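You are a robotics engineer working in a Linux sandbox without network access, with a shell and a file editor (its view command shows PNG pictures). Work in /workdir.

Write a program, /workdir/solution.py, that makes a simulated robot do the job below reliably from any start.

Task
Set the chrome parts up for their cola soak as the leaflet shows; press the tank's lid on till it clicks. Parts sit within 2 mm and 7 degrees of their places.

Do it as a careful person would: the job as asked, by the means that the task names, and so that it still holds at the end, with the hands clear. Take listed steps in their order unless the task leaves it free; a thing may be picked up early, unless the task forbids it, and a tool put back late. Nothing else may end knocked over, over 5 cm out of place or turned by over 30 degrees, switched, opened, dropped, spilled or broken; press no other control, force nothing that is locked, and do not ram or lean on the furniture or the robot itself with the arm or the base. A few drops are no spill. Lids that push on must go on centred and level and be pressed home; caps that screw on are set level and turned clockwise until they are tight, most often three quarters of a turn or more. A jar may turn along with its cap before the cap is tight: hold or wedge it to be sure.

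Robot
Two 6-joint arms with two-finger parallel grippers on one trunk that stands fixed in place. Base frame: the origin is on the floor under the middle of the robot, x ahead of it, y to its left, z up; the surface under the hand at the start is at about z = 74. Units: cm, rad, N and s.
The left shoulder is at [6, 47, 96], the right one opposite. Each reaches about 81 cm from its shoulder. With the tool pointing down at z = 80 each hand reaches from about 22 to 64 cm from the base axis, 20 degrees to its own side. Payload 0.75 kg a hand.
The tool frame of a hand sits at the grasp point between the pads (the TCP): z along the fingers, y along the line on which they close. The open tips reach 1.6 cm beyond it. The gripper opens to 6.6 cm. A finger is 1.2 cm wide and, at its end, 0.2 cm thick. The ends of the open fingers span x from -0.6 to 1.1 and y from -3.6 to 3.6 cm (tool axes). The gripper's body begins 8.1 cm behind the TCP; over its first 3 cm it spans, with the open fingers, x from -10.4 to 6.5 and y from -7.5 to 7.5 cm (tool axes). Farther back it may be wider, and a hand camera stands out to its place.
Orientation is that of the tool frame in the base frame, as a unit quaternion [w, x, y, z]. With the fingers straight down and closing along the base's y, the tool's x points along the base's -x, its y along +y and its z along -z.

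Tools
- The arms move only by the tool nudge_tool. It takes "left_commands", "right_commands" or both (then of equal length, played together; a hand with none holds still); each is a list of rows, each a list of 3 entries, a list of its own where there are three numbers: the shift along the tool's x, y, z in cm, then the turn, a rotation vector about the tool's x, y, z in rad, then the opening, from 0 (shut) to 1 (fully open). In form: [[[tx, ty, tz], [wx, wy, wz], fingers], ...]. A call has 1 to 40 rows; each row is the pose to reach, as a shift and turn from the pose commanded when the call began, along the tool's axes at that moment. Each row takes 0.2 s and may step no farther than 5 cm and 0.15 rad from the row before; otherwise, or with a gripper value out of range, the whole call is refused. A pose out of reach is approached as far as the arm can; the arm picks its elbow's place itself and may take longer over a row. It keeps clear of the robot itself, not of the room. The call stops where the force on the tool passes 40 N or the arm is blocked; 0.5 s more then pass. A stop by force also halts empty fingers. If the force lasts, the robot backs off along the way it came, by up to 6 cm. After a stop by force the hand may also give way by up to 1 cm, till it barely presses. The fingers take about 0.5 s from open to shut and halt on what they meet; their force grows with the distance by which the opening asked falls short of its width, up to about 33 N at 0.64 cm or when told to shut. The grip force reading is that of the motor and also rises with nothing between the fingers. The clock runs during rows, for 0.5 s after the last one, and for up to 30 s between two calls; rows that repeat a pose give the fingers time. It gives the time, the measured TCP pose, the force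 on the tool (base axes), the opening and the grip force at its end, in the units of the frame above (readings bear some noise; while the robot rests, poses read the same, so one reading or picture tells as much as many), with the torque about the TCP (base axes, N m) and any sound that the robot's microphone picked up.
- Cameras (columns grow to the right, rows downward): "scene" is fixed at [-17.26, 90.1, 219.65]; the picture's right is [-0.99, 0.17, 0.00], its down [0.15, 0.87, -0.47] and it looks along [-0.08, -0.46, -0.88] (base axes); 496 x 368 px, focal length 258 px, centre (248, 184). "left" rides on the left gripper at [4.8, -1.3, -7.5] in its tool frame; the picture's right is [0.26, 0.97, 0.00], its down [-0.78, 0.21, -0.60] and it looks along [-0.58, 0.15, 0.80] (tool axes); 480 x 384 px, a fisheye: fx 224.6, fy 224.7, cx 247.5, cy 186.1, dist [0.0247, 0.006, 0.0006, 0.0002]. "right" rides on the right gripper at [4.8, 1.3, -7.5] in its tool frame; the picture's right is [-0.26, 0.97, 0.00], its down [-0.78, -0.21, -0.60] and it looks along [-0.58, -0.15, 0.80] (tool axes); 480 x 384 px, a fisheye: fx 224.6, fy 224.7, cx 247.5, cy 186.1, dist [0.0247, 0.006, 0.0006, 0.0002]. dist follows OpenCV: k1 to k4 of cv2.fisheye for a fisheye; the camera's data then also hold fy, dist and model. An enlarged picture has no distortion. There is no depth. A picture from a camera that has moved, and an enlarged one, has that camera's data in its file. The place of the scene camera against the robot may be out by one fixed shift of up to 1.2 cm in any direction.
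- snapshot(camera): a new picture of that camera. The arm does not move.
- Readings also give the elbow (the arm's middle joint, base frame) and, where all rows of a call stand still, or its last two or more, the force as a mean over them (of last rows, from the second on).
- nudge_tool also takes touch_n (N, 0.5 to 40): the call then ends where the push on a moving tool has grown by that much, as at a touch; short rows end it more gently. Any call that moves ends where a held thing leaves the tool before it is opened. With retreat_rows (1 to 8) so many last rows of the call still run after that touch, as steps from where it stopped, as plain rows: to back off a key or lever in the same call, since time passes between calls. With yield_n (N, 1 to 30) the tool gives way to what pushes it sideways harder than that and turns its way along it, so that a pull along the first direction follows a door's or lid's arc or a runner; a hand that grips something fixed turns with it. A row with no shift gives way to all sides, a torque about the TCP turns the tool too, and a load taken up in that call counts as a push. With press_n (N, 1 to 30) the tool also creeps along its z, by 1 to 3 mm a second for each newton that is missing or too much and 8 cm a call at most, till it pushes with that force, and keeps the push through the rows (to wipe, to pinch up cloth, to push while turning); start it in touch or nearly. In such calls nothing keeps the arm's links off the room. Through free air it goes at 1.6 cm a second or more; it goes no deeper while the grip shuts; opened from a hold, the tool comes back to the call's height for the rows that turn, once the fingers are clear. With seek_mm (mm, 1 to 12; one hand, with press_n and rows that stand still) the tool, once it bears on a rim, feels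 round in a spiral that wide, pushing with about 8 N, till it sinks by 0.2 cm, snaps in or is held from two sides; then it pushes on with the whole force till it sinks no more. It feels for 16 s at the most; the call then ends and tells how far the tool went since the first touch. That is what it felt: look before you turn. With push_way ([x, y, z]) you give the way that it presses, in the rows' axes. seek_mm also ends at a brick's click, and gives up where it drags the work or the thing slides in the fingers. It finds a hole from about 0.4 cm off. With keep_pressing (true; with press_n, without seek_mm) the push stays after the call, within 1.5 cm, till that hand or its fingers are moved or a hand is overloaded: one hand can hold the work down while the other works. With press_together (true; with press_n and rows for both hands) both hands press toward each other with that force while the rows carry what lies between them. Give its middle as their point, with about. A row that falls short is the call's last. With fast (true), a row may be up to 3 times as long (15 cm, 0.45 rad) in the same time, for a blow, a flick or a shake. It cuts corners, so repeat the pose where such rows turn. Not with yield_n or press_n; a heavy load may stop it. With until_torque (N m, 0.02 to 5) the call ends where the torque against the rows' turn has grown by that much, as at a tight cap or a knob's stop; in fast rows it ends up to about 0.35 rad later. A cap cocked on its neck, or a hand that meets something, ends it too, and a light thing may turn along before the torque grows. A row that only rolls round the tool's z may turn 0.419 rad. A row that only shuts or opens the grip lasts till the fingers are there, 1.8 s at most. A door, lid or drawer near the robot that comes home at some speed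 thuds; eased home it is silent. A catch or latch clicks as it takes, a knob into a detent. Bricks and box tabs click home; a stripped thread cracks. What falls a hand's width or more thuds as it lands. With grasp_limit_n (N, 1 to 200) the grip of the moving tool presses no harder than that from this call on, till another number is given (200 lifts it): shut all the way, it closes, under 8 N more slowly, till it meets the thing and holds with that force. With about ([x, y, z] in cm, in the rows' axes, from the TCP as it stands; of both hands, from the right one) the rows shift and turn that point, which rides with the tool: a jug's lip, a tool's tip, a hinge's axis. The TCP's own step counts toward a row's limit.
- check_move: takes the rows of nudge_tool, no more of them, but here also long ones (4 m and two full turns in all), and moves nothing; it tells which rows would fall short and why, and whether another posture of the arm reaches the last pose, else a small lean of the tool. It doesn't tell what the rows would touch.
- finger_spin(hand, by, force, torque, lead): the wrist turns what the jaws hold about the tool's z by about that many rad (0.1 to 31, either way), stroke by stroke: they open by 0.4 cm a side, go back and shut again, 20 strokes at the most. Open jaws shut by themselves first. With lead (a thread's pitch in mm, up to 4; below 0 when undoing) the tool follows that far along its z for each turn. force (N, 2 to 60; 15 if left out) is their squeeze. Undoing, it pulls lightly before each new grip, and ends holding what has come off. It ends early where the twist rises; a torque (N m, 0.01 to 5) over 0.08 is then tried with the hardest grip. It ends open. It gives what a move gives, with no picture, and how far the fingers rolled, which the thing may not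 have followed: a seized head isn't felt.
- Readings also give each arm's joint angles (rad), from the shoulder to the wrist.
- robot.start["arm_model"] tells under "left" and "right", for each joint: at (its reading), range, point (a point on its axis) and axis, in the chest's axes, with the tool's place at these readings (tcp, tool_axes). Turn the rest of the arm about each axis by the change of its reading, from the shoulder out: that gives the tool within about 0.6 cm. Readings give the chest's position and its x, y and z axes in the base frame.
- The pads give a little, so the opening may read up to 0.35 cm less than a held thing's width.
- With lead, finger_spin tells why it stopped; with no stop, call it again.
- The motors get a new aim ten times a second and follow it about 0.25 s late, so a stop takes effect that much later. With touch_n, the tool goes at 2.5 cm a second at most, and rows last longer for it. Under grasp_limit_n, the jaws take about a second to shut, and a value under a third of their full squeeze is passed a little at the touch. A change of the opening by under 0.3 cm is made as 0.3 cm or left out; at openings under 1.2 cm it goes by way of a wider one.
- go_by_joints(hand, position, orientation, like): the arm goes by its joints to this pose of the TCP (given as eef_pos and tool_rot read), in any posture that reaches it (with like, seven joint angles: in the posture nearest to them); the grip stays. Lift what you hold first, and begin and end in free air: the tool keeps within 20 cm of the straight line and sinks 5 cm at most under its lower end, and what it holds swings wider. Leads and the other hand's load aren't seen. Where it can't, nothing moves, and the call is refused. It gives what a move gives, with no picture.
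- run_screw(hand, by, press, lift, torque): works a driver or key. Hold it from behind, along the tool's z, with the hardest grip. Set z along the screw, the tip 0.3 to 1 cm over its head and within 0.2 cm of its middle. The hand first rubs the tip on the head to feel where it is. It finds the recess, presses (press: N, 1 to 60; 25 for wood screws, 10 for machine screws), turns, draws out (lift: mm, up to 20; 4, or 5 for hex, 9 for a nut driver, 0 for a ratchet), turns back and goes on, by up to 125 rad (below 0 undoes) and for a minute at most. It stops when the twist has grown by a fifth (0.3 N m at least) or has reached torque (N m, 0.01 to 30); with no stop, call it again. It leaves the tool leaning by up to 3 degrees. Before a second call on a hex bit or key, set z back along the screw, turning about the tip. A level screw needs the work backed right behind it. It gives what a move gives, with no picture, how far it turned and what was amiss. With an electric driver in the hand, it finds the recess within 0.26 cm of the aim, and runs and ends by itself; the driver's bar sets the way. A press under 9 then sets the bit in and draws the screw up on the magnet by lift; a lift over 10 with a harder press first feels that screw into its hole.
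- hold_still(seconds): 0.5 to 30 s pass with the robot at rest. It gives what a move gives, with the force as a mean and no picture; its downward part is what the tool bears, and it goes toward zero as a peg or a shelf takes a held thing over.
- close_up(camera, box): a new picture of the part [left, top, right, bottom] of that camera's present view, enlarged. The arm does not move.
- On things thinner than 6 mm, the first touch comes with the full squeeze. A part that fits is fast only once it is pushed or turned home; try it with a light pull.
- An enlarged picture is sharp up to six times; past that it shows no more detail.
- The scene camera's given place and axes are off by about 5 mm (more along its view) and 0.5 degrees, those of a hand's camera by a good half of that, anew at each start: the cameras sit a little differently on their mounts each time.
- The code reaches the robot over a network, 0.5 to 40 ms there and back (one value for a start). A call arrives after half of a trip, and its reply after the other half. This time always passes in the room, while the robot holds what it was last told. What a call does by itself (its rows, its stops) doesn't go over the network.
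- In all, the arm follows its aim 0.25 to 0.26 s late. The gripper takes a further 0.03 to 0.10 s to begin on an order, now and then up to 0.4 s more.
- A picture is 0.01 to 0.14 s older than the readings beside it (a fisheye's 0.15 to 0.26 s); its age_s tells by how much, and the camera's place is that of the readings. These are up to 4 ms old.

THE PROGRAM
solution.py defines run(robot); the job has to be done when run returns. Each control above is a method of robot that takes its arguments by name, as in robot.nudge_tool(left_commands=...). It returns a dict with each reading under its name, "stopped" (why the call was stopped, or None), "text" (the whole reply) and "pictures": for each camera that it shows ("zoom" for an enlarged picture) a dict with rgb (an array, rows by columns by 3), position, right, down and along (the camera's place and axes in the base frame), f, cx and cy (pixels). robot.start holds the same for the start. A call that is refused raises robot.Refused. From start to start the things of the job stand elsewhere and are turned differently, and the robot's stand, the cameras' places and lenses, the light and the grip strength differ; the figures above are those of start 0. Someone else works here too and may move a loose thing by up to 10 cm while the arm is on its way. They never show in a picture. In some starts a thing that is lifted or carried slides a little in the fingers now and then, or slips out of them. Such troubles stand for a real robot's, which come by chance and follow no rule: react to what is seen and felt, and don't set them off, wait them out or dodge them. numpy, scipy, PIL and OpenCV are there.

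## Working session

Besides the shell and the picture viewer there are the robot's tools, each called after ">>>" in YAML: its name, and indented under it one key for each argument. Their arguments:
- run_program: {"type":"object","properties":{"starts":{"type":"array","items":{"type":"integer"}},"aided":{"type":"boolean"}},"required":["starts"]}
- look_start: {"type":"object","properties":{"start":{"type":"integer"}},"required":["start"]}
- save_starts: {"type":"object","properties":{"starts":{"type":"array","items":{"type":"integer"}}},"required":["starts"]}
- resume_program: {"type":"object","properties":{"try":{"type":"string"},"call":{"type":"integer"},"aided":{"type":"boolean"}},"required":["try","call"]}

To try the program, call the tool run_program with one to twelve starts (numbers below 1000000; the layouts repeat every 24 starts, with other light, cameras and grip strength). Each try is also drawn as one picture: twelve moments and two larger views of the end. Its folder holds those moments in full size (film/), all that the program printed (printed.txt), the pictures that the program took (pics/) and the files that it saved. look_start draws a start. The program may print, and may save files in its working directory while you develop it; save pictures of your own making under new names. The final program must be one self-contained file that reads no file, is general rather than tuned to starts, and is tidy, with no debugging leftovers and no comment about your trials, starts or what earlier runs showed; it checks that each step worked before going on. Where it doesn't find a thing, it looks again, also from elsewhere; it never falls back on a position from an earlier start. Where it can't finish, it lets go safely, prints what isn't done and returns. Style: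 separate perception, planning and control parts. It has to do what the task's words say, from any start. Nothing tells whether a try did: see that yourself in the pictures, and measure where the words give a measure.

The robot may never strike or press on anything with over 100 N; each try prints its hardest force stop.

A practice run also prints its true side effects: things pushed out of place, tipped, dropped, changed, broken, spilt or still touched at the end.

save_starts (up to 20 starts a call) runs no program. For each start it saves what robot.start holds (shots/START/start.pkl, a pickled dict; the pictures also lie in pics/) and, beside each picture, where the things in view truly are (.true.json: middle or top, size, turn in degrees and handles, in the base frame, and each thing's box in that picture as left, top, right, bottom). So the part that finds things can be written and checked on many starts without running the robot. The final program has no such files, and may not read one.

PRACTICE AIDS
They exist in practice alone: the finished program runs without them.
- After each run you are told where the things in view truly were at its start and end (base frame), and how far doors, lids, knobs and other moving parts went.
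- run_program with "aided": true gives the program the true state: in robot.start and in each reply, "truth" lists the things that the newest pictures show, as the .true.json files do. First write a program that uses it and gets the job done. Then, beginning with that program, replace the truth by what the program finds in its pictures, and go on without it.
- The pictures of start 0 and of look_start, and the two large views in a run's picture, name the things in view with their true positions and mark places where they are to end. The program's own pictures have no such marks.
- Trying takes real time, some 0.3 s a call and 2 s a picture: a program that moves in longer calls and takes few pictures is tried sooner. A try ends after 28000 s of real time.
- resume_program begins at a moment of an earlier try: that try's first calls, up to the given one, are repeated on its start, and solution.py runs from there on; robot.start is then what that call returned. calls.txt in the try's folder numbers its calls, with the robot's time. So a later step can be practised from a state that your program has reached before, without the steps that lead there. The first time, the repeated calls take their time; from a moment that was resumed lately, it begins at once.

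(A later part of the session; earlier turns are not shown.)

```bash
cd /workdir && cat src/10_geometry.py src/20_shapes.py src/25_kinds.py
```

```text
"""Sets chrome parts up for a cola soak: rack into the tank, rims, grille and bumper onto the
rack, lid pressed on, funnel into the lid.

Lengths are in cm and angles in rad. Poses are 4 x 4 matrices in the world frame, which is tied to
the grid printed on the project board and lies close to the robot's base frame.
"""
import itertools

import cv2
import numpy as np
from scipy import ndimage
from scipy.optimize import linprog
from scipy.spatial import ConvexHull
from scipy.spatial.transform import Rotation

# ======================================================================================
# Geometry
# ======================================================================================

UP = np.array([0.0, 0.0, 1.0])
DEG = np.pi / 180


def rot_x(a):
    c, s = np.cos(a), np.sin(a)
    return np.array([[1, 0, 0], [0, c, -s], [0, s, c]])


def rot_y(a):
    c, s = np.cos(a), np.sin(a)
    return np.array([[c, 0, s], [0, 1, 0], [-s, 0, c]])


def rot_z(a):
    c, s = np.cos(a), np.sin(a)
    return np.array([[c, -s, 0], [s, c, 0], [0, 0, 1]])


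def rot_exp(vector):
    return cv2.Rodrigues(np.asarray(vector, float))[0]


def rot_log(matrix):
    return Rotation.from_matrix(matrix).as_rotvec()


def pose(position=(0, 0, 0), rotation=None):
    T = np.eye(4)
    T[:3, 3] = position
    if rotation is not None:
        T[:3, :3] = rotation
    return T


def inv(T):
    return pose(-T[:3, :3].T @ T[:3, 3], T[:3, :3].T)


def apply(T, points):
    return np.asarray(points, float) @ T[:3, :3].T + T[:3, 3]


def shifted(T, shift):
    """One pose, or many, shifted in world axes."""
    return T + pose(shift) - np.eye(4)


def raised(T, height):
    return shifted(T, height * UP)


def moved(T, step):
    """T shifted by step[:3] and turned about its own origin by step[3:], both in world axes."""
    return pose(T[:3, 3] + step[:3], rot_exp(step[3:]) @ T[:3, :3])


def difference(A, B):
    """The step for which moved(B, step) is A."""
    return np.r_[A[:3, 3] - B[:3, 3], rot_log(A[:3, :3] @ B[:3, :3].T)]


def unit(v):
    return v / (np.linalg.norm(v, axis=-1, keepdims=True) + 1e-12)


def wrap(a, period=2 * np.pi):
    return (a + period / 2) % period - period / 2


def yaw_of(T):
    return np.arctan2(T[1, 0], T[0, 0])


def tilt_of(T):
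    return np.arccos(np.clip(T[2, 2], -1, 1))


class Trouble(Exception):
    """A step did not work out; the text says what was seen or felt."""


# ======================================================================================
# The shapes of the things. Each frame has its origin under the middle and x along the length.
# ======================================================================================

BOARD_Z = 74.6
TABLE_Z = 74.0
GRID_PITCH = 2.0
FULL_OPENING = 6.6


def outline(half_x, half_y, radius, z, at=(0, 0)):
    """The corners of a level rectangle with rounded corners."""
    steps = 0 if radius == 0 else 3 if radius < 0.55 else 5 if radius < 1.2 else 8
    corners = []
    for k, (sx, sy) in enumerate(((1, 1), (-1, 1), (-1, -1), (1, -1))):
        for a in (k + np.linspace(0, 1, steps + 1)) * np.pi / 2:
            corners.append([at[0] + sx * (half_x - radius) + radius * np.cos(a),
                            at[1] + sy * (half_y - radius) + radius * np.sin(a), z])
    return np.array(corners)


def circle(radius, z, at=(0, 0)):
    return outline(radius, radius, radius, z, at)


def block(half_x, half_y, radius, low, high, at=(0, 0)):
    return np.vstack([outline(half_x, half_y, radius, z, at) for z in (low, high)])


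def turned(*profile, at=(0, 0)):
    return np.vstack([circle(radius, z, at) for radius, z in profile])


def mirrored(points, *axes):
    points = np.array(points, float)
    for axis in axes:
        points = np.vstack([points, points * np.where(np.arange(3) == axis, -1, 1)])
    return points


class Shape:
    """Convex solids and lines drawn on them, as points along all edges that a picture may show.

    Each line is a closed loop of points with the normal of the face that it lies on, or None."""

    def __init__(self, solids, lines=(), spacing=0.3, contrast=0.15):
        self.contrast = contrast
        self.planes, edges, faces, rng = [], [], [np.zeros((0, 6))], np.random.default_rng(0)
        for corners in solids:
            hull = ConvexHull(corners)
            normals = hull.equations[:, :3]
            self.planes.append(np.unique(hull.equations.round(5), axis=0))
            a, b, c = corners[hull.simplices.T]
            areas = np.linalg.norm(np.cross(b - a, c - a), axis=1)
            facets = rng.choice(len(areas), 150, p=areas / areas.sum())
            mixes = rng.dirichlet((2, 2, 2), (150, 1))
            faces.append(np.c_[(mixes @ corners[hull.simplices[facets]])[:, 0], normals[facets]])
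            for a, neighbours in enumerate(hull.neighbors):
                for k, b in enumerate(neighbours):
                    if a < b and normals[a] @ normals[b] < 0.9999:
                        ends = corners[np.delete(hull.simplices[a], k)]
                        edges.append((*ends, normals[a], normals[b], normals[a] @ normals[b] < 0.8))
        for loop, normal in lines:
            sides = (UP, -UP) if normal is None else (normal, normal)
            edges += [(a, b, *sides, True) for a, b in zip(loop, np.roll(loop, -1, 0))][:1 if len(loop) == 2 else None]
        rows = []
        for a, b, first, second, sharp in edges:
            length = np.linalg.norm(b - a)
            count = max(1, round(length / spacing))
            rows += [np.r_[a + (b - a) * (k + 0.5) / count, unit(b - a), first, second, sharp, length / count]
                     for k in range(count) if length > 1e-3]
        rows = np.array(rows)
        self.points, self.tangents, self.first, self.second = np.split(rows[:, :12], 4, 1)
        self.sharp, self.lengths = rows[:, 12] > 0, rows[:, 13]
        self.face_points, self.face_normals = np.split(np.vstack(faces), 2, 1)
        self.corners = np.vstack(list(solids) + [loop for loop, _ in lines])
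        self.middle = (self.corners.max(0) + self.corners.min(0)) / 2
        self.radius = np.linalg.norm(self.corners - self.middle, axis=1).max()

    def hides(self, points, eye, margin=-0.03):
        """Which points lie behind the solids as seen from the eye, all in the shape's frame."""
        hidden = np.zeros(len(points), bool)
        for planes in self.planes:
            start = points @ planes[:, :3].T + planes[:, 3] - margin
            slope = (eye - points) @ planes[:, :3].T
            t = -start / np.where(abs(slope) < 1e-9, 1e-9, slope)
            hidden |= np.where(slope < -1e-9, t, 0).max(1) < np.where(slope < -1e-9, 1, t).min(1).clip(None, 1)
        return hidden

    def distance(self, points):
        """A lower bound of each point's distance from the solids; below zero inside them."""
        return np.min([(points @ planes[:, :3].T + planes[:, 3]).max(1) for planes in self.planes], 0)

    def visible(self, eye):
        """Indices of the points on creases and silhouettes that the eye sees."""
        first, second = (((eye - self.points) * normal).sum(1) > 0 for normal in (self.first, self.second))
        index = np.nonzero((first != second) | (first & self.sharp))[0]
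        return index[~self.hides(self.points[index], eye)]


PLATE_TOP, SLOT_TOP, PEG_TOP = 0.4, 1.03, 1.8
SLOT_DEPTH, SPOUT = SLOT_TOP - PLATE_TOP, 1.8
TANK_FLOOR, TANK_TOP, LID_SEAT, NECK_TOP = 0.5, 6.2, 5.4, 2.8
PEGS = [(-4.7, 0), (4.7, 0)]
GRILLE_SLOT, BUMPER_SLOT = (0, 3.6), (0, -3.6)

RACK = Shape([block(7.5, 5.5, 0.75, 0, PLATE_TOP), block(1.2, 0.5, 0.5, PLATE_TOP, 4.6),
              block(4.14, 0.95, 0, PLATE_TOP, SLOT_TOP, GRILLE_SLOT),
              block(5.94, 1.04, 0, PLATE_TOP, SLOT_TOP, BUMPER_SLOT)]
             + [turned((0.3, PLATE_TOP), (0.3, 1.6), (0.19, PEG_TOP), at=peg) for peg in PEGS],
             [(outline(3.88, 0.68, 0, SLOT_TOP, GRILLE_SLOT), UP), (outline(5.68, 0.78, 0, SLOT_TOP, BUMPER_SLOT), UP)]
             + [(outline(0.2, 0.7, 0, PLATE_TOP, (x, y)), UP) for x in (-6.6, -2.4, 2.4, 6.6) for y in (-1.7, 1.7)])
RIM = Shape([turned((1.8, 0), (1.8, 1.8))], [(circle(radius, 1.8), UP) for radius in (1.615, 0.33)])
GRILLE = Shape([block(3.77, 0.58, 0, 0, 2.94)])
BUMPER = Shape([mirrored([(5.58, 0.67, 0), (5.58, 0.67, 1.25), (5.58, 0.385, 1.9)], 0, 1)]
               + [mirrored([(0.37, 0.69, 1.0), (0.37, 0.69, 2.44), (0.2, 0.51, 2.62)], 0, 1) + [x, 0, 0]
                  for x in (-2.7, 2.7)])
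LID = Shape([block(8.55, 6.55, 0.45, 0, 1.12), turned((1.5, 1.12), (1.5, 2.78))],
            [(outline(7.42, 5.42, 0, 1.12), UP), (circle(0.78, 2.78), UP)], spacing=0.4)
LID_FRAME = Shape([block(8.55, 0.56, 0, 0, 1.12, (0, y)) for y in (-5.99, 5.99)] + [turned((1.5, 1.12), (1.5, 2.78))]
                  + [block(0.56, 6.55, 0, 0, 1.12, (x, 0)) for x in (-7.99, 7.99)])
FUNNEL = Shape([turned((0.97, 2.1), (2.7, 4.0), (2.7, 5.1)), turned((0.97, 1.7), (0.97, 2.1)),
                turned((0.49, 0), (0.65, 1.7))], [(circle(2.54, 5.1), UP)])
STAND = Shape([turned((2.4, 0), (2.4, 2.0))], [(circle(0.75, 2.0), UP)])
TANK = Shape([], [(outline(8.18, 6.18, 0.8, 6.18), None), (outline(7.86, 5.86, 0.55, 6.18), None)],
             spacing=0.4, contrast=0.06)
TANK_WALLS = Shape([block(8.2, 0.16, 0, 0, TANK_TOP, (0, y)) for y in (-6.03, 6.03)]
                   + [block(0.16, 6.2, 0, 0, TANK_TOP, (x, 0)) for x in (-8.03, 8.03)])

# The hand, in the tool frame. A finger's frame is shifted outward by half of the opening.
FINGERTIP = np.array([(-0.2, 0, 1.6), (0.8, 0, 1.6), (-0.2, 0.03, 1.6), (0.8, 0.03, 1.6),
                      (-1.87, 0.48, -3), (2.14, 0.48, -3), (-1.87, 1.61, -3), (1.88, 1.61, -3)])
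OPEN_TIPS = Shape([(FINGERTIP + [0, 3.35, 0]) * [1, side, 1] for side in (1, -1)], contrast=0.3)
FINGER = Shape([np.vstack([FINGERTIP, [(x, 1.9, -3) for x in (-1.87, 1.88)], [(0.3, 0.15, 1.6)]]),
                np.vstack([block(2.0, 0.7, 0, -3, -3, (0.1, 1.2)), block(2.9, 1.0, 0, -8, -4.8, (0.05, 1.7))])],
               spacing=0.5)
WRIST = Shape([block(2.3, 7.5, 0, -10, -7.5), block(4.2, 2.4, 0, -13.5, -9, (-6.4, 0)),
               block(2.2, 2.7, 0, -10, -7.1, (4.5, 0)), block(3.6, 3.6, 0, -23, -10)], spacing=1.5)


def hand_parts(tool, gap):
    """The hand's shapes with their poses; the second finger is the mirror image of the first."""
    return [(FINGER, tool @ pose((0, side * gap / 2, 0), np.diag([1, side, 1]))) for side in (1, -1)] + [(WRIST, tool)]


def resting(shape, rotation):
    """The pose in which a shape, turned so, stands on z = 0 with its middle over the origin."""
    return pose(-np.r_[(rotation @ shape.middle)[:2], (shape.corners @ rotation[2]).min()], rotation)


def gap_between(first, A, second, B):
    """About how far two shapes at the poses A and B are apart; below zero where they overlap."""
    apart = np.linalg.norm(apply(A, first.middle) - apply(B, second.middle)) - first.radius - second.radius
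    if apart > 3:
        return apart
    return min(second.distance(apply(inv(B) @ A, first.points)).min(),
               first.distance(apply(inv(A) @ B, second.points)).min())


# ======================================================================================
# The kinds of things: how they look, how they may lie and where they may be gripped
# ======================================================================================

PINCH = np.array([0.3, 0, 1.2])  # the spot between the fingertips, in the tool frame
X, Y = np.eye(3)[:2]
TILTS = (-45, -36, -28, -20, -13, -6, 0, 6, 13, 20, 28, 36, 45)
ALL_ROUND = TILTS + tuple(range(55, 310, 14))


class Grip:
    """The tool's pose in a thing's frame, and the thing's width there."""

    def __init__(self, T, width, cost=0.0):
        self.T, self.width, self.cost = T, width, cost


def pinches(point, closing, approach, width, tilts=TILTS, cost=0.0):
    """The grips at a point with the hand either way round, and tilted about the line on which it closes."""
    frames = [np.stack([np.cross(y, approach), y, approach], 1) @ rot_y(tilt * DEG)
              for y in (closing, -closing) for tilt in tilts]
    return [Grip(pose(point - R @ PINCH, R), width, cost) for R in frames]


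class Kind:
    """A kind of thing. It looks the same after a turn by period about its z; rests are the ways it may lie."""

    def __init__(self, name, shape, colour, period, grips=(), rests=(), body=None):
        self.name, self.shape, self.colour, self.period, self.grips = name, shape, colour, period, list(grips)
        self.body = body or shape
        self.rests = [np.eye(3)] + list(rests)
        self.turns = np.array([pose(rotation=rot_z(a)) for a in np.arange(0, 6.28, period or 15 * DEG)])


ON_SIDE, UPSIDE_DOWN = rot_x(90 * DEG), rot_x(180 * DEG)

tank_kind = Kind('tank', TANK, 'glass', np.pi, body=TANK_WALLS,
                 grips=[grip for x in (-5, 0, 5) for grip in pinches((x, -6.02, 4.8), Y, -UP, 0.33, cost=abs(x) / 20)]
                 + [grip for x in (-8.02, 8.02) for y in (-3, 0) for grip in pinches((x, y, 4.8), X, -UP, 0.33, cost=0.4)])
rack_kind = Kind('rack', RACK, 'yellow', 2 * np.pi,
                 pinches((0, 0, 3.3), Y, -UP, 1.0) + pinches((0, 0, 3.3), X, -UP, 2.4, cost=2))
lid_kind = Kind('lid', LID, 'blue', np.pi,
                [grip for a in np.arange(0, 180, 15) for grip in pinches((0, 0, 1.95), rot_z(a * DEG) @ Y, -UP, 3.0)])
stand_kind = Kind('funnel stand', STAND, 'wood', 0)
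funnel_kind = Kind('funnel', FUNNEL, 'red', 0, pinches((0, 0, 4.45), Y, -UP, 5.4, ALL_ROUND),
                   [rot_y(63 * DEG), UPSIDE_DOWN])
rim_kind = Kind('rim', RIM, 'grey', 0, pinches((0, 0, 1.05), Y, -UP, 3.6, ALL_ROUND), [rot_y(90 * DEG), UPSIDE_DOWN])
grille_kind = Kind('grille', GRILLE, 'grey', np.pi, rests=[ON_SIDE],
                   grips=pinches((0, 0, 2.3), Y, -UP, 1.2)
                   + [grip for x in (-2.8, 2.8) for grip in pinches((x, 0.1, 1.5), UP, -Y, 3.0)])
bumper_kind = Kind('bumper', BUMPER, 'grey', np.pi, rests=[ON_SIDE],
                   grips=[grip for x in (-2.7, 2.7) for grip in pinches((x, 0, 1.95), Y, -UP, 1.4)]
                   + [grip for x in (-4.6, 4.6) for grip in pinches((x, 0.05, 0.95), UP, -Y, 1.9)])
SLOTTED = (grille_kind, bumper_kind)


class Seat:
    """A part's place on its host, and how deep it sinks in there.

    A part in a slot goes in leaning about its inner edge, which keeps the fingers off the tank's wall."""

    def __init__(self, name, kind, host_kind, position, depth, lean=0, half_width=0.0):
        self.name, self.kind, self.host_kind, self.local, self.depth = name, kind, host_kind, pose(position), depth
        self.host_in_tank = raised(np.eye(4), {rack_kind: TANK_FLOOR, lid_kind: LID_SEAT}.get(host_kind, 0))
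        edge = pose((0, -np.sign(position[1]) * half_width, 0))
        self.lean = edge @ pose(rotation=rot_x(np.sign(position[1]) * lean * DEG)) @ inv(edge)

    def poses(self, host):
        return host @ self.local @ self.lean @ self.kind.turns


SEATS = [Seat('the rack into the tank', rack_kind, tank_kind, (0, 0, TANK_FLOOR), 0.1),
         Seat('a rim onto the left peg', rim_kind, rack_kind, (*PEGS[0], PLATE_TOP), PEG_TOP - PLATE_TOP),
         Seat('a rim onto the right peg', rim_kind, rack_kind, (*PEGS[1], PLATE_TOP), PEG_TOP - PLATE_TOP),
         Seat('the grille into the short slot', grille_kind, rack_kind, (*GRILLE_SLOT, PLATE_TOP), SLOT_DEPTH, 5, 0.6),
         Seat('the bumper into the long slot', bumper_kind, rack_kind, (*BUMPER_SLOT, PLATE_TOP), SLOT_DEPTH, 6, 0.7),
         Seat('the lid onto the tank', lid_kind, tank_kind, (0, 0, LID_SEAT), TANK_TOP - LID_SEAT),
         Seat("the funnel into the lid's neck", funnel_kind, lid_kind, (0, 0, NECK_TOP - SPOUT), SPOUT)]
STAND_SEAT = Seat('the funnel into its stand', funnel_kind, stand_kind, (0, 0, 2.0 - SPOUT), SPOUT)


class Thing:
    """A thing in the room. It stands by itself, or rides with its carrier: another thing or a hand."""

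    def __init__(self, kind, T):
        self.kind, self.carrier, self.local = kind, None, T
        self.seat = self.width = None

    @property
    def T(self):
        return self.local if self.carrier is None else self.carrier.T @ self.local

    @T.setter
    def T(self, T):
        self.local = T if self.carrier is None else inv(self.carrier.T) @ T

    def ride(self, carrier):
        T = self.T
        self.carrier = carrier
        self.T = T

    def rides(self, carrier):
        return self.carrier is carrier or (isinstance(self.carrier, Thing) and self.carrier.rides(carrier))

    @property
    def middle(self):
        return apply(self.T, self.kind.body.middle)
```

```bash
cd /workdir && cat src/30_view.py src/35_fit.py src/40_find.py
```

```text
# ======================================================================================
# Perception: pictures and the board's grid
# ======================================================================================

class View:
    """One picture with its camera model. T is the camera's pose (x right, y down, z ahead)."""

    def __init__(self, picture, T):
        self.rgb = picture['rgb']
        self.T = T
        self.f = np.array([picture['f'], picture.get('fy', picture['f'])], float)
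        self.centre = np.array([picture['cx'], picture['cy']], float) - 0.5
        self.dist = np.array(picture['dist']) if picture.get('model') == 'fisheye' else None
        self.blockers = []
        self.heed = np.ones(self.rgb.shape[:2], np.float32)
        self.features = None

    def _stretch(self, angle):
        k, a = self.dist, angle * angle
        return 1 + a * (k[0] + a * (k[1] + a * (k[2] + a * k[3])))

    def pixels(self, d):
        """Pixels of points given in the camera's frame."""
        if self.dist is None:
            return self.centre + self.f * d[..., :2] / np.maximum(d[..., 2:], 1e-3)
        radius = np.hypot(d[..., 0], d[..., 1]) + 1e-12
        angle = np.arctan2(radius, d[..., 2])
        return self.centre + self.f * d[..., :2] * (angle * self._stretch(angle) / radius)[..., None]

    def project(self, points):
        return self.pixels(apply(inv(self.T), points))

    def rays(self, uv):
        """Unit rays through pixels, in the camera's frame."""
        m = (np.asarray(uv, float) - self.centre) / self.f
        if self.dist is None:
            return unit(np.concatenate([m, np.ones_like(m[..., :1])], -1))
        radius = np.linalg.norm(m, axis=-1) + 1e-12
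        angle = radius
        for _ in range(6):
            angle = radius / self._stretch(angle)
        return np.concatenate([m * (np.sin(angle) / radius)[..., None], np.cos(angle)[..., None]], -1)

    def on_plane(self, uv, z):
        d = self.rays(uv) @ self.T[:3, :3].T
        return self.T[:3, 3] + d * ((z - self.T[2, 3]) / np.minimum(d[..., 2], -1e-3))[..., None]


def grid_strokes(view):
    """Points on thin bright lines over green: their rays, the planes through the lines, their strength."""
    image = view.rgb.astype(np.float32)
    soft = cv2.GaussianBlur(image, (0, 0), 2)
    green = (soft[..., 1] > 1.25 * soft[..., 0] + 3) & (soft[..., 1] > 1.05 * soft[..., 2]) & (soft[..., 1] > 18)
    green = cv2.erode(green.astype(np.uint8), np.ones((7, 7), np.uint8)) > 0
    light = cv2.GaussianBlur(np.log(image.sum(2) + 20), (0, 0), 1)
    green &= light - cv2.erode(light, np.ones((11, 11), np.uint8)) < 0.5  # sharp edges have a halo like a line
    gy, gx = np.gradient(light)
    (gxy, gxx), gyy = np.gradient(gx), np.gradient(gy, axis=0)
    a, b = (cv2.GaussianBlur(g, (0, 0), 1.3) for g in ((gxx - gyy) / 2, gxy))
    angle = 0.5 * np.arctan2(-b, -a)
    nx, ny = np.cos(angle), np.sin(angle)
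    bend = gxx * nx * nx + 2 * gxy * nx * ny + gyy * ny * ny
    t = -(gx * nx + gy * ny) / np.minimum(bend, -1e-6)
    keep = green & (bend < -0.006) & (np.hypot(a, b) > 0.0025) & (abs(t * nx) < 0.55) & (abs(t * ny) < 0.55)
    row, col = np.nonzero(keep)
    uv = np.stack([col + (t * nx)[keep], row + (t * ny)[keep]], 1)
    rays = view.rays(uv)
    planes = unit(np.cross(rays, view.rays(uv + np.stack([-ny[keep], nx[keep]], 1))))
    steep = rays @ view.T[2, :3] < -0.4
    return rays[steep], planes[steep], -bend[keep][steep]


def fit_grid(view, origin, rough):
    """The camera's pose as the board's grid shows it, with its information matrix, or None.

    origin is a crossing of two heavy lines. With rough, view.T may be several degrees and cm out."""
    rays, planes, strength = grid_strokes(view)
    if len(rays) < 150:
        return None
    R, p = view.T[:3, :3], view.T[:3, 3] - [origin[0], origin[1], BOARD_Z]
    for scale in (0.15, 0.1, 0.08, 0.06, 0.05, 0.05) if rough else (0.05,):
        normals = planes @ R.T
        along = (abs(normals[:, 1]) < abs(normals[:, 0])).astype(int)
        error = normals[np.arange(len(along)), along]
        if rough:
            J, w = np.cross(normals, np.eye(3)[along]), 1 / (1 + (error / scale) ** 2) ** 2
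            R = rot_exp(-np.linalg.solve(J.T @ (J * w[:, None]) + 0.5 * np.eye(3), J.T @ (w * error))) @ R
    keep = abs(error) < 0.15
    if keep.sum() < 100:
        return None
    rays, axis, strength = rays[keep], 1 - along[keep], strength[keep]
    index = np.arange(len(rays))

    d = rays @ R.T
    slope, w = -d[index, axis] / d[:, 2], d[:, 2] ** 4
    heights = p[2] + np.arange(-1, 1.01, 0.025) * (2.5 if rough else 0.7)
    waves = np.stack([np.exp(2j * np.pi * (np.outer(heights, slope[axis == k]) + p[k]) / GRID_PITCH) @ w[axis == k]
                      for k in (0, 1)], 1)
    best = abs(waves).sum(1).argmax()
    p = np.r_[p[:2] - np.angle(waves[best]) * GRID_PITCH / (2 * np.pi), heights[best]]

    for scale in (4, 3, 2, 1.5, 1, 0.7, 0.5, 0.5):
        d = rays @ R.T
        reach = -p[2] / np.minimum(d[:, 2], -0.1)
        spot = (p + d * reach[:, None])[index, axis]
        G = np.eye(3)[axis]
        G[:, 2] = d[index, axis] * reach / p[2]
        per_cm = view.f[0] / reach / np.linalg.norm(G, axis=1)
        J = np.hstack([G, np.cross(d * reach[:, None], G)]) * per_cm[:, None]
        error = wrap(spot, GRID_PITCH) * per_cm
        w = np.minimum(1, per_cm / 8) ** 2 / (1 + (error / scale) ** 2) ** 2
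        info = J.T @ (J * w[:, None])
        step = -np.linalg.solve(info + np.diag([10, 10, 10, 2e4, 2e4, 2e4]), J.T @ (w * error))
        p, R = p + step[:3], rot_exp(step[3:]) @ R
    good = abs(error) < 1
    if good.mean() < 0.62 or min((good & (axis == k)).sum() for k in (0, 1)) < 50:
        return None

    for k in (0, 1) if rough else ():
        clear = good & (axis == k) & (per_cm > 5)
        line = np.round(spot[clear] / GRID_PITCH).astype(int) % 5
        weight = (strength / np.minimum(per_cm, 12))[clear]
        heavy = np.array([np.median(weight[line == n]) if (line == n).sum() > 10 else 0 for n in range(5)])
        if heavy.min() == 0 or heavy.max() < 1.2 * np.sort(heavy)[-2]:
            return None
        p[k] -= GRID_PITCH * ((heavy.argmax() + 2) % 5 - 2)
    return pose(p + [origin[0], origin[1], BOARD_Z], R), info


# ======================================================================================
# Perception: fitting a shape to the edges in pictures
# ======================================================================================

def edge_features(view):
    """Brightness and two colour differences on a log scale, slightly blurred."""
    if view.features is None:
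        r, g, b = np.moveaxis(np.log(view.rgb.astype(np.float32) + 14), 2, 0)
        view.features = cv2.GaussianBlur(np.dstack([(r + g + b) * 0.3, r - g, (b - g) * 0.7]), (0, 0), 0.8)
    return view.features


def sample(image, uv):
    uv = uv.astype(np.float32)
    flat = uv.reshape(len(uv), -1, 2)
    values = cv2.remap(image, flat[..., 0], flat[..., 1], cv2.INTER_LINEAR, borderMode=cv2.BORDER_REPLICATE)
    return values.reshape(uv.shape[:-1] + image.shape[2:])


def in_sight(view, points, blockers=()):
    """Which world points are in the picture and behind neither the fingers nor the blockers."""
    local = apply(inv(view.T), points)
    uv = view.pixels(local)
    seen = ((uv > 3) & (uv < np.array(view.rgb.shape[1::-1]) - 4)).all(1) & (unit(local)[:, 2] > 0.5)
    for shape, T, margin in view.blockers + list(blockers):
        back = inv(T)
        seen[seen] = ~shape.hides(apply(back, points[seen]), apply(back, view.T[:3, 3]), margin)
    return seen


class Edges:
    """The picture edges that lie near a shape's visible edge points, as distances in cm across them."""

    PEAKS = 5

    def __init__(self, shape, T, views, spread, blockers):
        parts = [self._gather(shape, T, view, spread, blockers) for view in views]
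        parts = [part for part in parts if part is not None]
        if not parts:
            raise Trouble('out of sight')
        self.J, self.offsets, self.strengths, self.lengths, self.grain, self.index = map(np.concatenate, zip(*parts))
        self.weights = self.lengths / 1.5

    def _gather(self, shape, T, view, spread, blockers):
        index = shape.visible(apply(inv(T), view.T[:3, 3]))
        index = index[in_sight(view, apply(T, shape.points[index]), blockers)]
        if len(index) < 5:
            return None
        points, tangents = apply(T, shape.points[index]), shape.tangents[index] @ T[:3, :3].T
        across = np.cross(tangents, unit(points - view.T[:3, 3]))
        shortening = np.linalg.norm(across, axis=1)
        across = unit(across)
        J = np.hstack([across, np.cross(points - T[:3, 3], across)])
        uv = view.project(points)
        along = unit(view.project(points + 0.01 * tangents) - uv)
        normal = along[:, ::-1] * [1, -1]
        scale = ((view.project(points + 0.01 * across) - uv) * normal).sum(1) / 0.01
        normal, scale = normal * np.sign(scale)[:, None], abs(scale) + 1e-3
        reach = 2.8 * np.sqrt(((J @ spread) ** 2).sum(1)) * scale + 0.1 * scale + 2.5
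        steps = np.arange(-np.ceil(min(reach.max(), 70)) - 2, np.ceil(min(reach.max(), 70)) + 2.1, 0.5)
        sideways = np.array([-1, 0, 1])[:, None] * np.clip(0.1 * scale, 1.2, 4)[:, None, None]
        spots = uv[:, None, None] + steps[:, None, None] * normal[:, None, None] + (sideways * along[:, None])[:, None]
        strips = sample(edge_features(view), spots)
        profile = strips.mean(2)
        rise = np.linalg.norm(profile[:, 4:] - profile[:, :-4], axis=2)
        slant = np.linalg.norm(strips[:, 2:-2, 2] - strips[:, 2:-2, 0], axis=2)
        before, here, after = rise[:, :-2], rise[:, 1:-1], rise[:, 2:]
        where = steps[3:-3] + 0.25 * (before - after) / np.minimum(before - 2 * here + after, -1e-6)
        clean = np.maximum(here - 0.4 * slant[:, 1:-1], 0) * sample(view.heed, spots[:, 3:-3, 1])
        peak = (here > before) & (here >= after) & (abs(steps[3:-3]) < reach[:, None])
        strength = peak * clean ** 2 / (clean ** 2 + shape.contrast ** 2)
        best = np.argsort(-strength * np.exp(-(steps[3:-3] / reach[:, None]) ** 2), 1)[:, :self.PEAKS]
        return (J, np.take_along_axis(where, best, 1) / scale[:, None], np.take_along_axis(strength, best, 1),
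                shape.lengths[index] * shortening, np.hypot(0.025, 0.45 / scale), index)

    def support(self, steps, blur):
        """For each step of the pose: how well each picture edge lies on its edge point."""
        miss = self.offsets - (steps @ self.J.T)[..., None]
        return self.strengths * np.exp(-0.5 * miss ** 2 / (self.grain ** 2 + blur ** 2)[:, None])

    def score(self, steps, blur):
        return self.support(steps, blur).max(-1) @ self.weights

    def climb(self, z, spread, pull, blurs):
        """Improves a step, spread @ z, against a unit normal prior on z about pull."""
        A = self.J @ spread
        for blur in blurs:
            share = self.support(spread @ z, blur)
            share /= share.sum(1, keepdims=True) + 0.25
            weight = self.weights / (self.grain ** 2 + blur ** 2)
            info = A.T @ (A * (weight * share.sum(1))[:, None]) + np.eye(len(z))
            z = np.linalg.solve(info, A.T @ (weight * (share * self.offsets).sum(1)) + pull)
        return z, info


def spread_of(R, shifts, turns, about=(0, 0, 0)):
    """A pose's uncertainty as columns of steps: along and about the axes R, turning about an offset point."""
    S = np.kron(np.eye(2), R) * np.r_[np.broadcast_to(shifts, 3), np.broadcast_to(turns, 3) * DEG]
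    S[:3] -= np.cross(S[3:].T, about).T
    return S


class Fit:
    """A fitted pose, the share of its visible edges that the pictures confirm, and its uncertainty."""

    def __init__(self, T, quality, seen, spread):
        self.T, self.quality, self.seen, self.spread = T, quality, seen, spread


def fit_shape(shape, guess, views, spread, blockers=(), starts=4):
    """The pose near the guess at which the shape's edges lie best on those of the pictures."""
    rng = np.random.default_rng(0)
    edges = Edges(shape, guess, views, spread, blockers)
    size = np.sqrt(((edges.J @ spread) ** 2).sum(1).mean())
    tries = np.vstack([np.zeros(6), rng.normal(size=(400, 6)) * rng.uniform(0.5, 1.4, (400, 1))])
    scores = np.concatenate([edges.score(part @ spread.T, 0.25 * size) for part in np.array_split(tries, 8)])
    blurs = size * np.array([0.3, 0.25, 0.2, 0.15, 0.12, 0.09, 0.06, 0.04])
    climbed = [edges.climb(z, spread, np.zeros(6), blurs)[0] for z in tries[np.r_[0, np.argsort(-scores)[:4 * starts]]]]
    climbed.sort(key=lambda z: 0.25 * z @ z - edges.score(spread @ z, 0.02))
    distinct = []
    for z in climbed:
        if len(distinct) < starts and all(abs(edges.J @ spread @ (z - other)).max() > 0.08 for other in distinct):
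            distinct.append(z)
    results = []
    for z in distinct:
        for blurs in ((0.08, 0.06, 0.05, 0.04, 0.03), (0.03, 0.02, 0.01, 0, 0)):
            edges = Edges(shape, moved(guess, spread @ z), views, spread * 0.02 / size, blockers)
            change, info = edges.climb(np.zeros(6), spread, -z, blurs)
            z = z + change
        quality = edges.score(spread @ change, 0.02) / edges.weights.sum()
        fit = Fit(moved(guess, spread @ z), quality, edges.lengths.sum(), spread @ np.linalg.cholesky(np.linalg.inv(info)))
        results.append((quality - 0.25 * z @ z / max(edges.weights.sum(), 8), fit))
    return max(results, key=lambda result: result[0])[1]


# ======================================================================================
# Perception: finding things
# ======================================================================================

def colour_masks(rgb):
    """For each colour of the job, which pixels have it."""
    r, g, b = np.moveaxis(np.asarray(rgb, np.float32) + 4, -1, 0)
    green = (g > 1.22 * r) & (g > 1.03 * b)
    return dict(green=green, yellow=(r > 1.9 * b) & (g > 1.5 * b) & (r > 0.9 * g), red=(r > 1.7 * g) & (r > 1.7 * b),
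                blue=(b > 1.15 * r) & (b > 1.1 * g), wood=(r > 1.05 * b) & (r > 0.97 * g) & (r < 1.7 * g),
                grey=~green & (np.maximum(r, g) < 1.45 * b) & (b < 1.45 * r), glass=g > 0.97 * r)


def sight_mask(view):
    """1 where a picture shows the room, 0 where it shows the hand or lies outside the lens's circle."""
    height, width = view.rgb.shape[:2]
    uv = np.dstack(np.meshgrid(np.arange(1.5, width, 4), np.arange(1.5, height, 4)))
    seen = in_sight(view, apply(view.T, 30 * view.rays(uv.reshape(-1, 2)))).reshape(uv.shape[:2])
    return cv2.resize(cv2.erode(seen.astype(np.float32), np.ones((3, 3))), (width, height))


def edge_directions(view, mask, faint):
    """A picture's edges as the cosine and sine of twice their bearing in the world.

    Edges within the board's green count for little, unless faint edges are looked for."""
    features = edge_features(view)
    gx, gy = (cv2.Sobel(features, cv2.CV_32F, *order, scale=0.25) for order in ((1, 0), (0, 1)))
    a, b = (gx * gx - gy * gy).sum(2), 2 * (gx * gy).sum(2)
    rise = np.sqrt(np.hypot(a, b))
    row, col = np.nonzero(rise > 0.03)
    uv, angle = np.stack([col, row], 1), 0.5 * np.arctan2(b, a)[row, col]
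    normal = np.stack([np.cos(angle), np.sin(angle)], 1)
    around = [ndimage.map_coordinates(rise, (uv + side * normal).T[::-1], order=1) for side in (1, -1)]
    peak = rise[row, col] >= np.maximum(*around)
    uv, normal, row, col = uv[peak], normal[peak], row[peak], col[peak]
    strength = view.heed[row, col] / (1 + ((0.07 if faint else 0.16) / rise[row, col]) ** 2)
    if not faint:
        green = colour_masks(cv2.blur(view.rgb, (2, 2)))['green'].astype(np.uint8)
        strength *= 1 - 0.75 * cv2.erode(green, np.ones((5, 5), np.uint8))[row, col]
    plane = np.cross(view.rays(uv), view.rays(uv + normal[:, ::-1] * [1, -1])) @ view.T[:3, :3].T
    bearing = 2 * np.arctan2(plane[:, 0], -plane[:, 1])
    field = np.zeros(rise.shape + (2,), np.float32)
    field[row, col] = np.stack([np.cos(bearing), np.sin(bearing)], 1) * (strength * (mask[row, col] > 0.9))[:, None]
    blur = np.clip(0.17 * view.f[0] / (view.T[2, 3] - BOARD_Z), 1.5, 6)
    field = (cv2.GaussianBlur(field, (0, 0), blur) - cv2.GaussianBlur(field, (0, 0), 3.5 * blur)) * 3.2 * blur
    return field / np.maximum(1, np.linalg.norm(field, axis=2, keepdims=True))


class Overhead:
    """Several views merged as seen from above, at any height over the ground."""

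    CELL = 0.25

    def __init__(self, views, board):
        self.views, self.masks = views, [sight_mask(view) for view in views]
        x, y = np.meshgrid(np.arange(20, board.near + 34, self.CELL),
                           np.arange(board.right - 3, board.left + 10, self.CELL), indexing='ij')
        self.spots = np.dstack([x, y, board.ground(x, y, 3)])
        self.edges = {faint: [edge_directions(view, mask, faint) for view, mask in zip(views, self.masks)]
                      for faint in (False, True)}
        self.colours = [colour_masks(cv2.blur(view.rgb, (2, 2))) for view in views]
        self.layers = {}

    def merge(self, images, height):
        points = (self.spots + height * UP).astype(np.float32)
        total = 0
        for view, mask, image in zip(self.views, self.masks, images):
            rays = points - view.T[:3, 3].astype(np.float32)
            uv = view.pixels(rays @ view.T[:3, :3].astype(np.float32)).astype(np.float32)
            values = cv2.remap(np.dstack([np.atleast_3d(image) * mask[..., None], mask]), uv, None, cv2.INTER_LINEAR)
            total += values * np.clip(-unit(rays)[..., 2:] * 2.5 - 1.3, 0, 1)
        return total[..., :-1] / (total[..., -1:] + 0.25)

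    def layer(self, level, faint):
        if (level, faint) not in self.layers:
            self.layers[level, faint] = self.merge(self.edges[faint], level * 0.5)
        return self.layers[level, faint]

    def coloured(self, colour, height):
        """The spots near which the colour shows at that height."""
        share = self.merge([masks[colour] for masks in self.colours], height)[..., 0]
        return ndimage.maximum_filter(ndimage.uniform_filter(share, 3), 11) > 0.3

    def matches(self, kind, rest, free, count):
        """The best poses of a thing that rests in a given way, among the spots that are free."""
        shape, rest = kind.shape, resting(kind.body, rest)
        index = shape.visible(apply(inv(rest), [0.01, 0.02, 40]))
        points, tangents = apply(rest, shape.points[index]), shape.tangents[index] @ rest[:3, :3].T
        allowed = free & self.coloured(kind.colour, 0.8 * points[:, 2].max())
        if not allowed.any():
            return []
        weights = shape.lengths[index] * np.hypot(tangents[:, 0], tangents[:, 1])
        levels = np.round(points[:, 2] / 0.5).astype(int)
        radius = np.hypot(points[:, 0], points[:, 1]).max()
        half = int(radius / self.CELL) + 2
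        window = tuple(slice(max(0, cells.min() - half), cells.max() + half) for cells in np.nonzero(allowed))
        period = kind.period if abs(rest[2, 2]) > 0.99 else 2 * np.pi
        yaws = np.linspace(0, period, int(period * radius / 0.4) + 1, endpoint=False)
        scores = np.zeros((len(yaws),) + allowed[window].shape, np.float32)
        for score, yaw in zip(scores, yaws):
            cells = np.round(points @ rot_z(yaw).T / self.CELL).astype(int) + half
            bearing = 2 * (np.arctan2(tangents[:, 1], tangents[:, 0]) + yaw)
            for level in set(levels):
                layer = self.layer(level, kind.colour == 'glass')[window]
                for channel, part in enumerate((np.cos(bearing), np.sin(bearing))):
                    kernel = np.zeros((2 * half + 1,) * 2, np.float32)
                    np.add.at(kernel, (cells[:, 0], cells[:, 1]), part * weights * (levels == level) / weights.sum())
                    score += cv2.filter2D(layer[..., channel], -1, kernel, borderType=cv2.BORDER_CONSTANT)
        best = scores.max(0) * allowed[window]
        peaks = np.argwhere((best == ndimage.maximum_filter(best, 9)) & (best > 0.08))
        peaks = sorted(map(tuple, peaks), key=lambda cell: -best[cell])[:count]
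        return [pose(self.spots[window][i, j], rot_z(yaws[scores[:, i, j].argmax()])) @ rest for i, j in peaks]


class Board:
    """The green board's near and side edges, found in the views, and the height of the ground."""

    def __init__(self, views, origin):
        self.origin = origin
        x, y = np.meshgrid(origin[0] + np.arange(21, 69, GRID_PITCH), origin[1] + np.arange(-59, 60, GRID_PITCH),
                           indexing='ij')
        points = np.dstack([x, y, np.full(x.shape, BOARD_Z)]).reshape(-1, 3)
        votes = np.zeros(len(points))
        for view in views:
            seen = in_sight(view, points) & (unit(view.T[:3, 3] - points)[:, 2] > 0.5)
            green = colour_masks(sample(cv2.blur(view.rgb, (5, 5)), view.project(points[seen])[:, None])[:, 0])['green']
            votes[seen] += np.where(green, 1, -0.6)
        votes = np.sign(votes).reshape(x.shape)
        near = np.cumsum(votes[::-1, abs(y[0]) < 25].sum(1))[::-1].argmax()
        run = np.r_[0, np.cumsum(votes[near:].sum(0))]
        right, left = np.unravel_index(np.triu(run - run[:, None]).argmax(), (len(run),) * 2)
        self.near, self.right, self.left = x[near, 0] - 1, y[0, right] - 1, y[0, left - 1] + 1

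    def mute(self, view):
        """Keeps the board's own edges in a picture from being taken for those of a thing."""
        corners = np.array([(70, self.left), (self.near, self.left), (self.near, self.right), (70, self.right)])
        border = np.vstack([np.linspace(a, b, 80) for a, b in zip(corners, corners[1:])])
        for z in (BOARD_Z, TABLE_Z):
            points = np.c_[border, np.full(len(border), z)]
            shown = apply(inv(view.T), points)[:, 2] > 2
            widths = 2 + 0.08 * view.f[0] / np.linalg.norm(points - view.T[:3, 3], axis=1)
            uv = np.round(view.project(points)).astype(int).tolist()
            for k in np.nonzero(shown[1:] & shown[:-1])[0]:
                cv2.line(view.heed, uv[k], uv[k + 1], 0, int(widths[k]))

    def beyond(self, x, y):
        """How far a spot lies outside the board; below zero on it."""
        return np.maximum(self.near - x, np.maximum(y - self.left, self.right - y))

    def ground(self, x, y, ramp=1e-3):
        return BOARD_Z + (TABLE_Z - BOARD_Z) * np.clip(self.beyond(x, y) / ramp, 0, 1)

    def rested(self, shape, T):
        """T lowered and tilted till the shape rests on the ground, over the board's edge as the case may be."""
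        points = apply(T, np.vstack([shape.corners, shape.points]))
        arms = points[:, :2] - apply(T, shape.middle)[:2]
        lifts = self.ground(points[:, 0], points[:, 1]) - points[:, 2]
        low = points[:, 2] < points[:, 2].min() + 0.7
        arms, lifts = arms[low], lifts[low]
        if np.ptp(self.ground(points[low, 0], points[low, 1])) > 0.3:
            plane = linprog([1, 0, 0], -np.c_[np.ones(len(arms)), arms], -lifts,
                            bounds=[(None, None), (-0.35, 0.35), (-0.35, 0.35)]).x
            foot = np.r_[apply(T, shape.middle)[:2], points[:, 2].min()]
            return pose(foot + [0, 0, plane[0]], rot_exp([plane[2], -plane[1], 0])) @ shifted(T, -foot)
        return shifted(T, [0, 0, lifts.max()])
```

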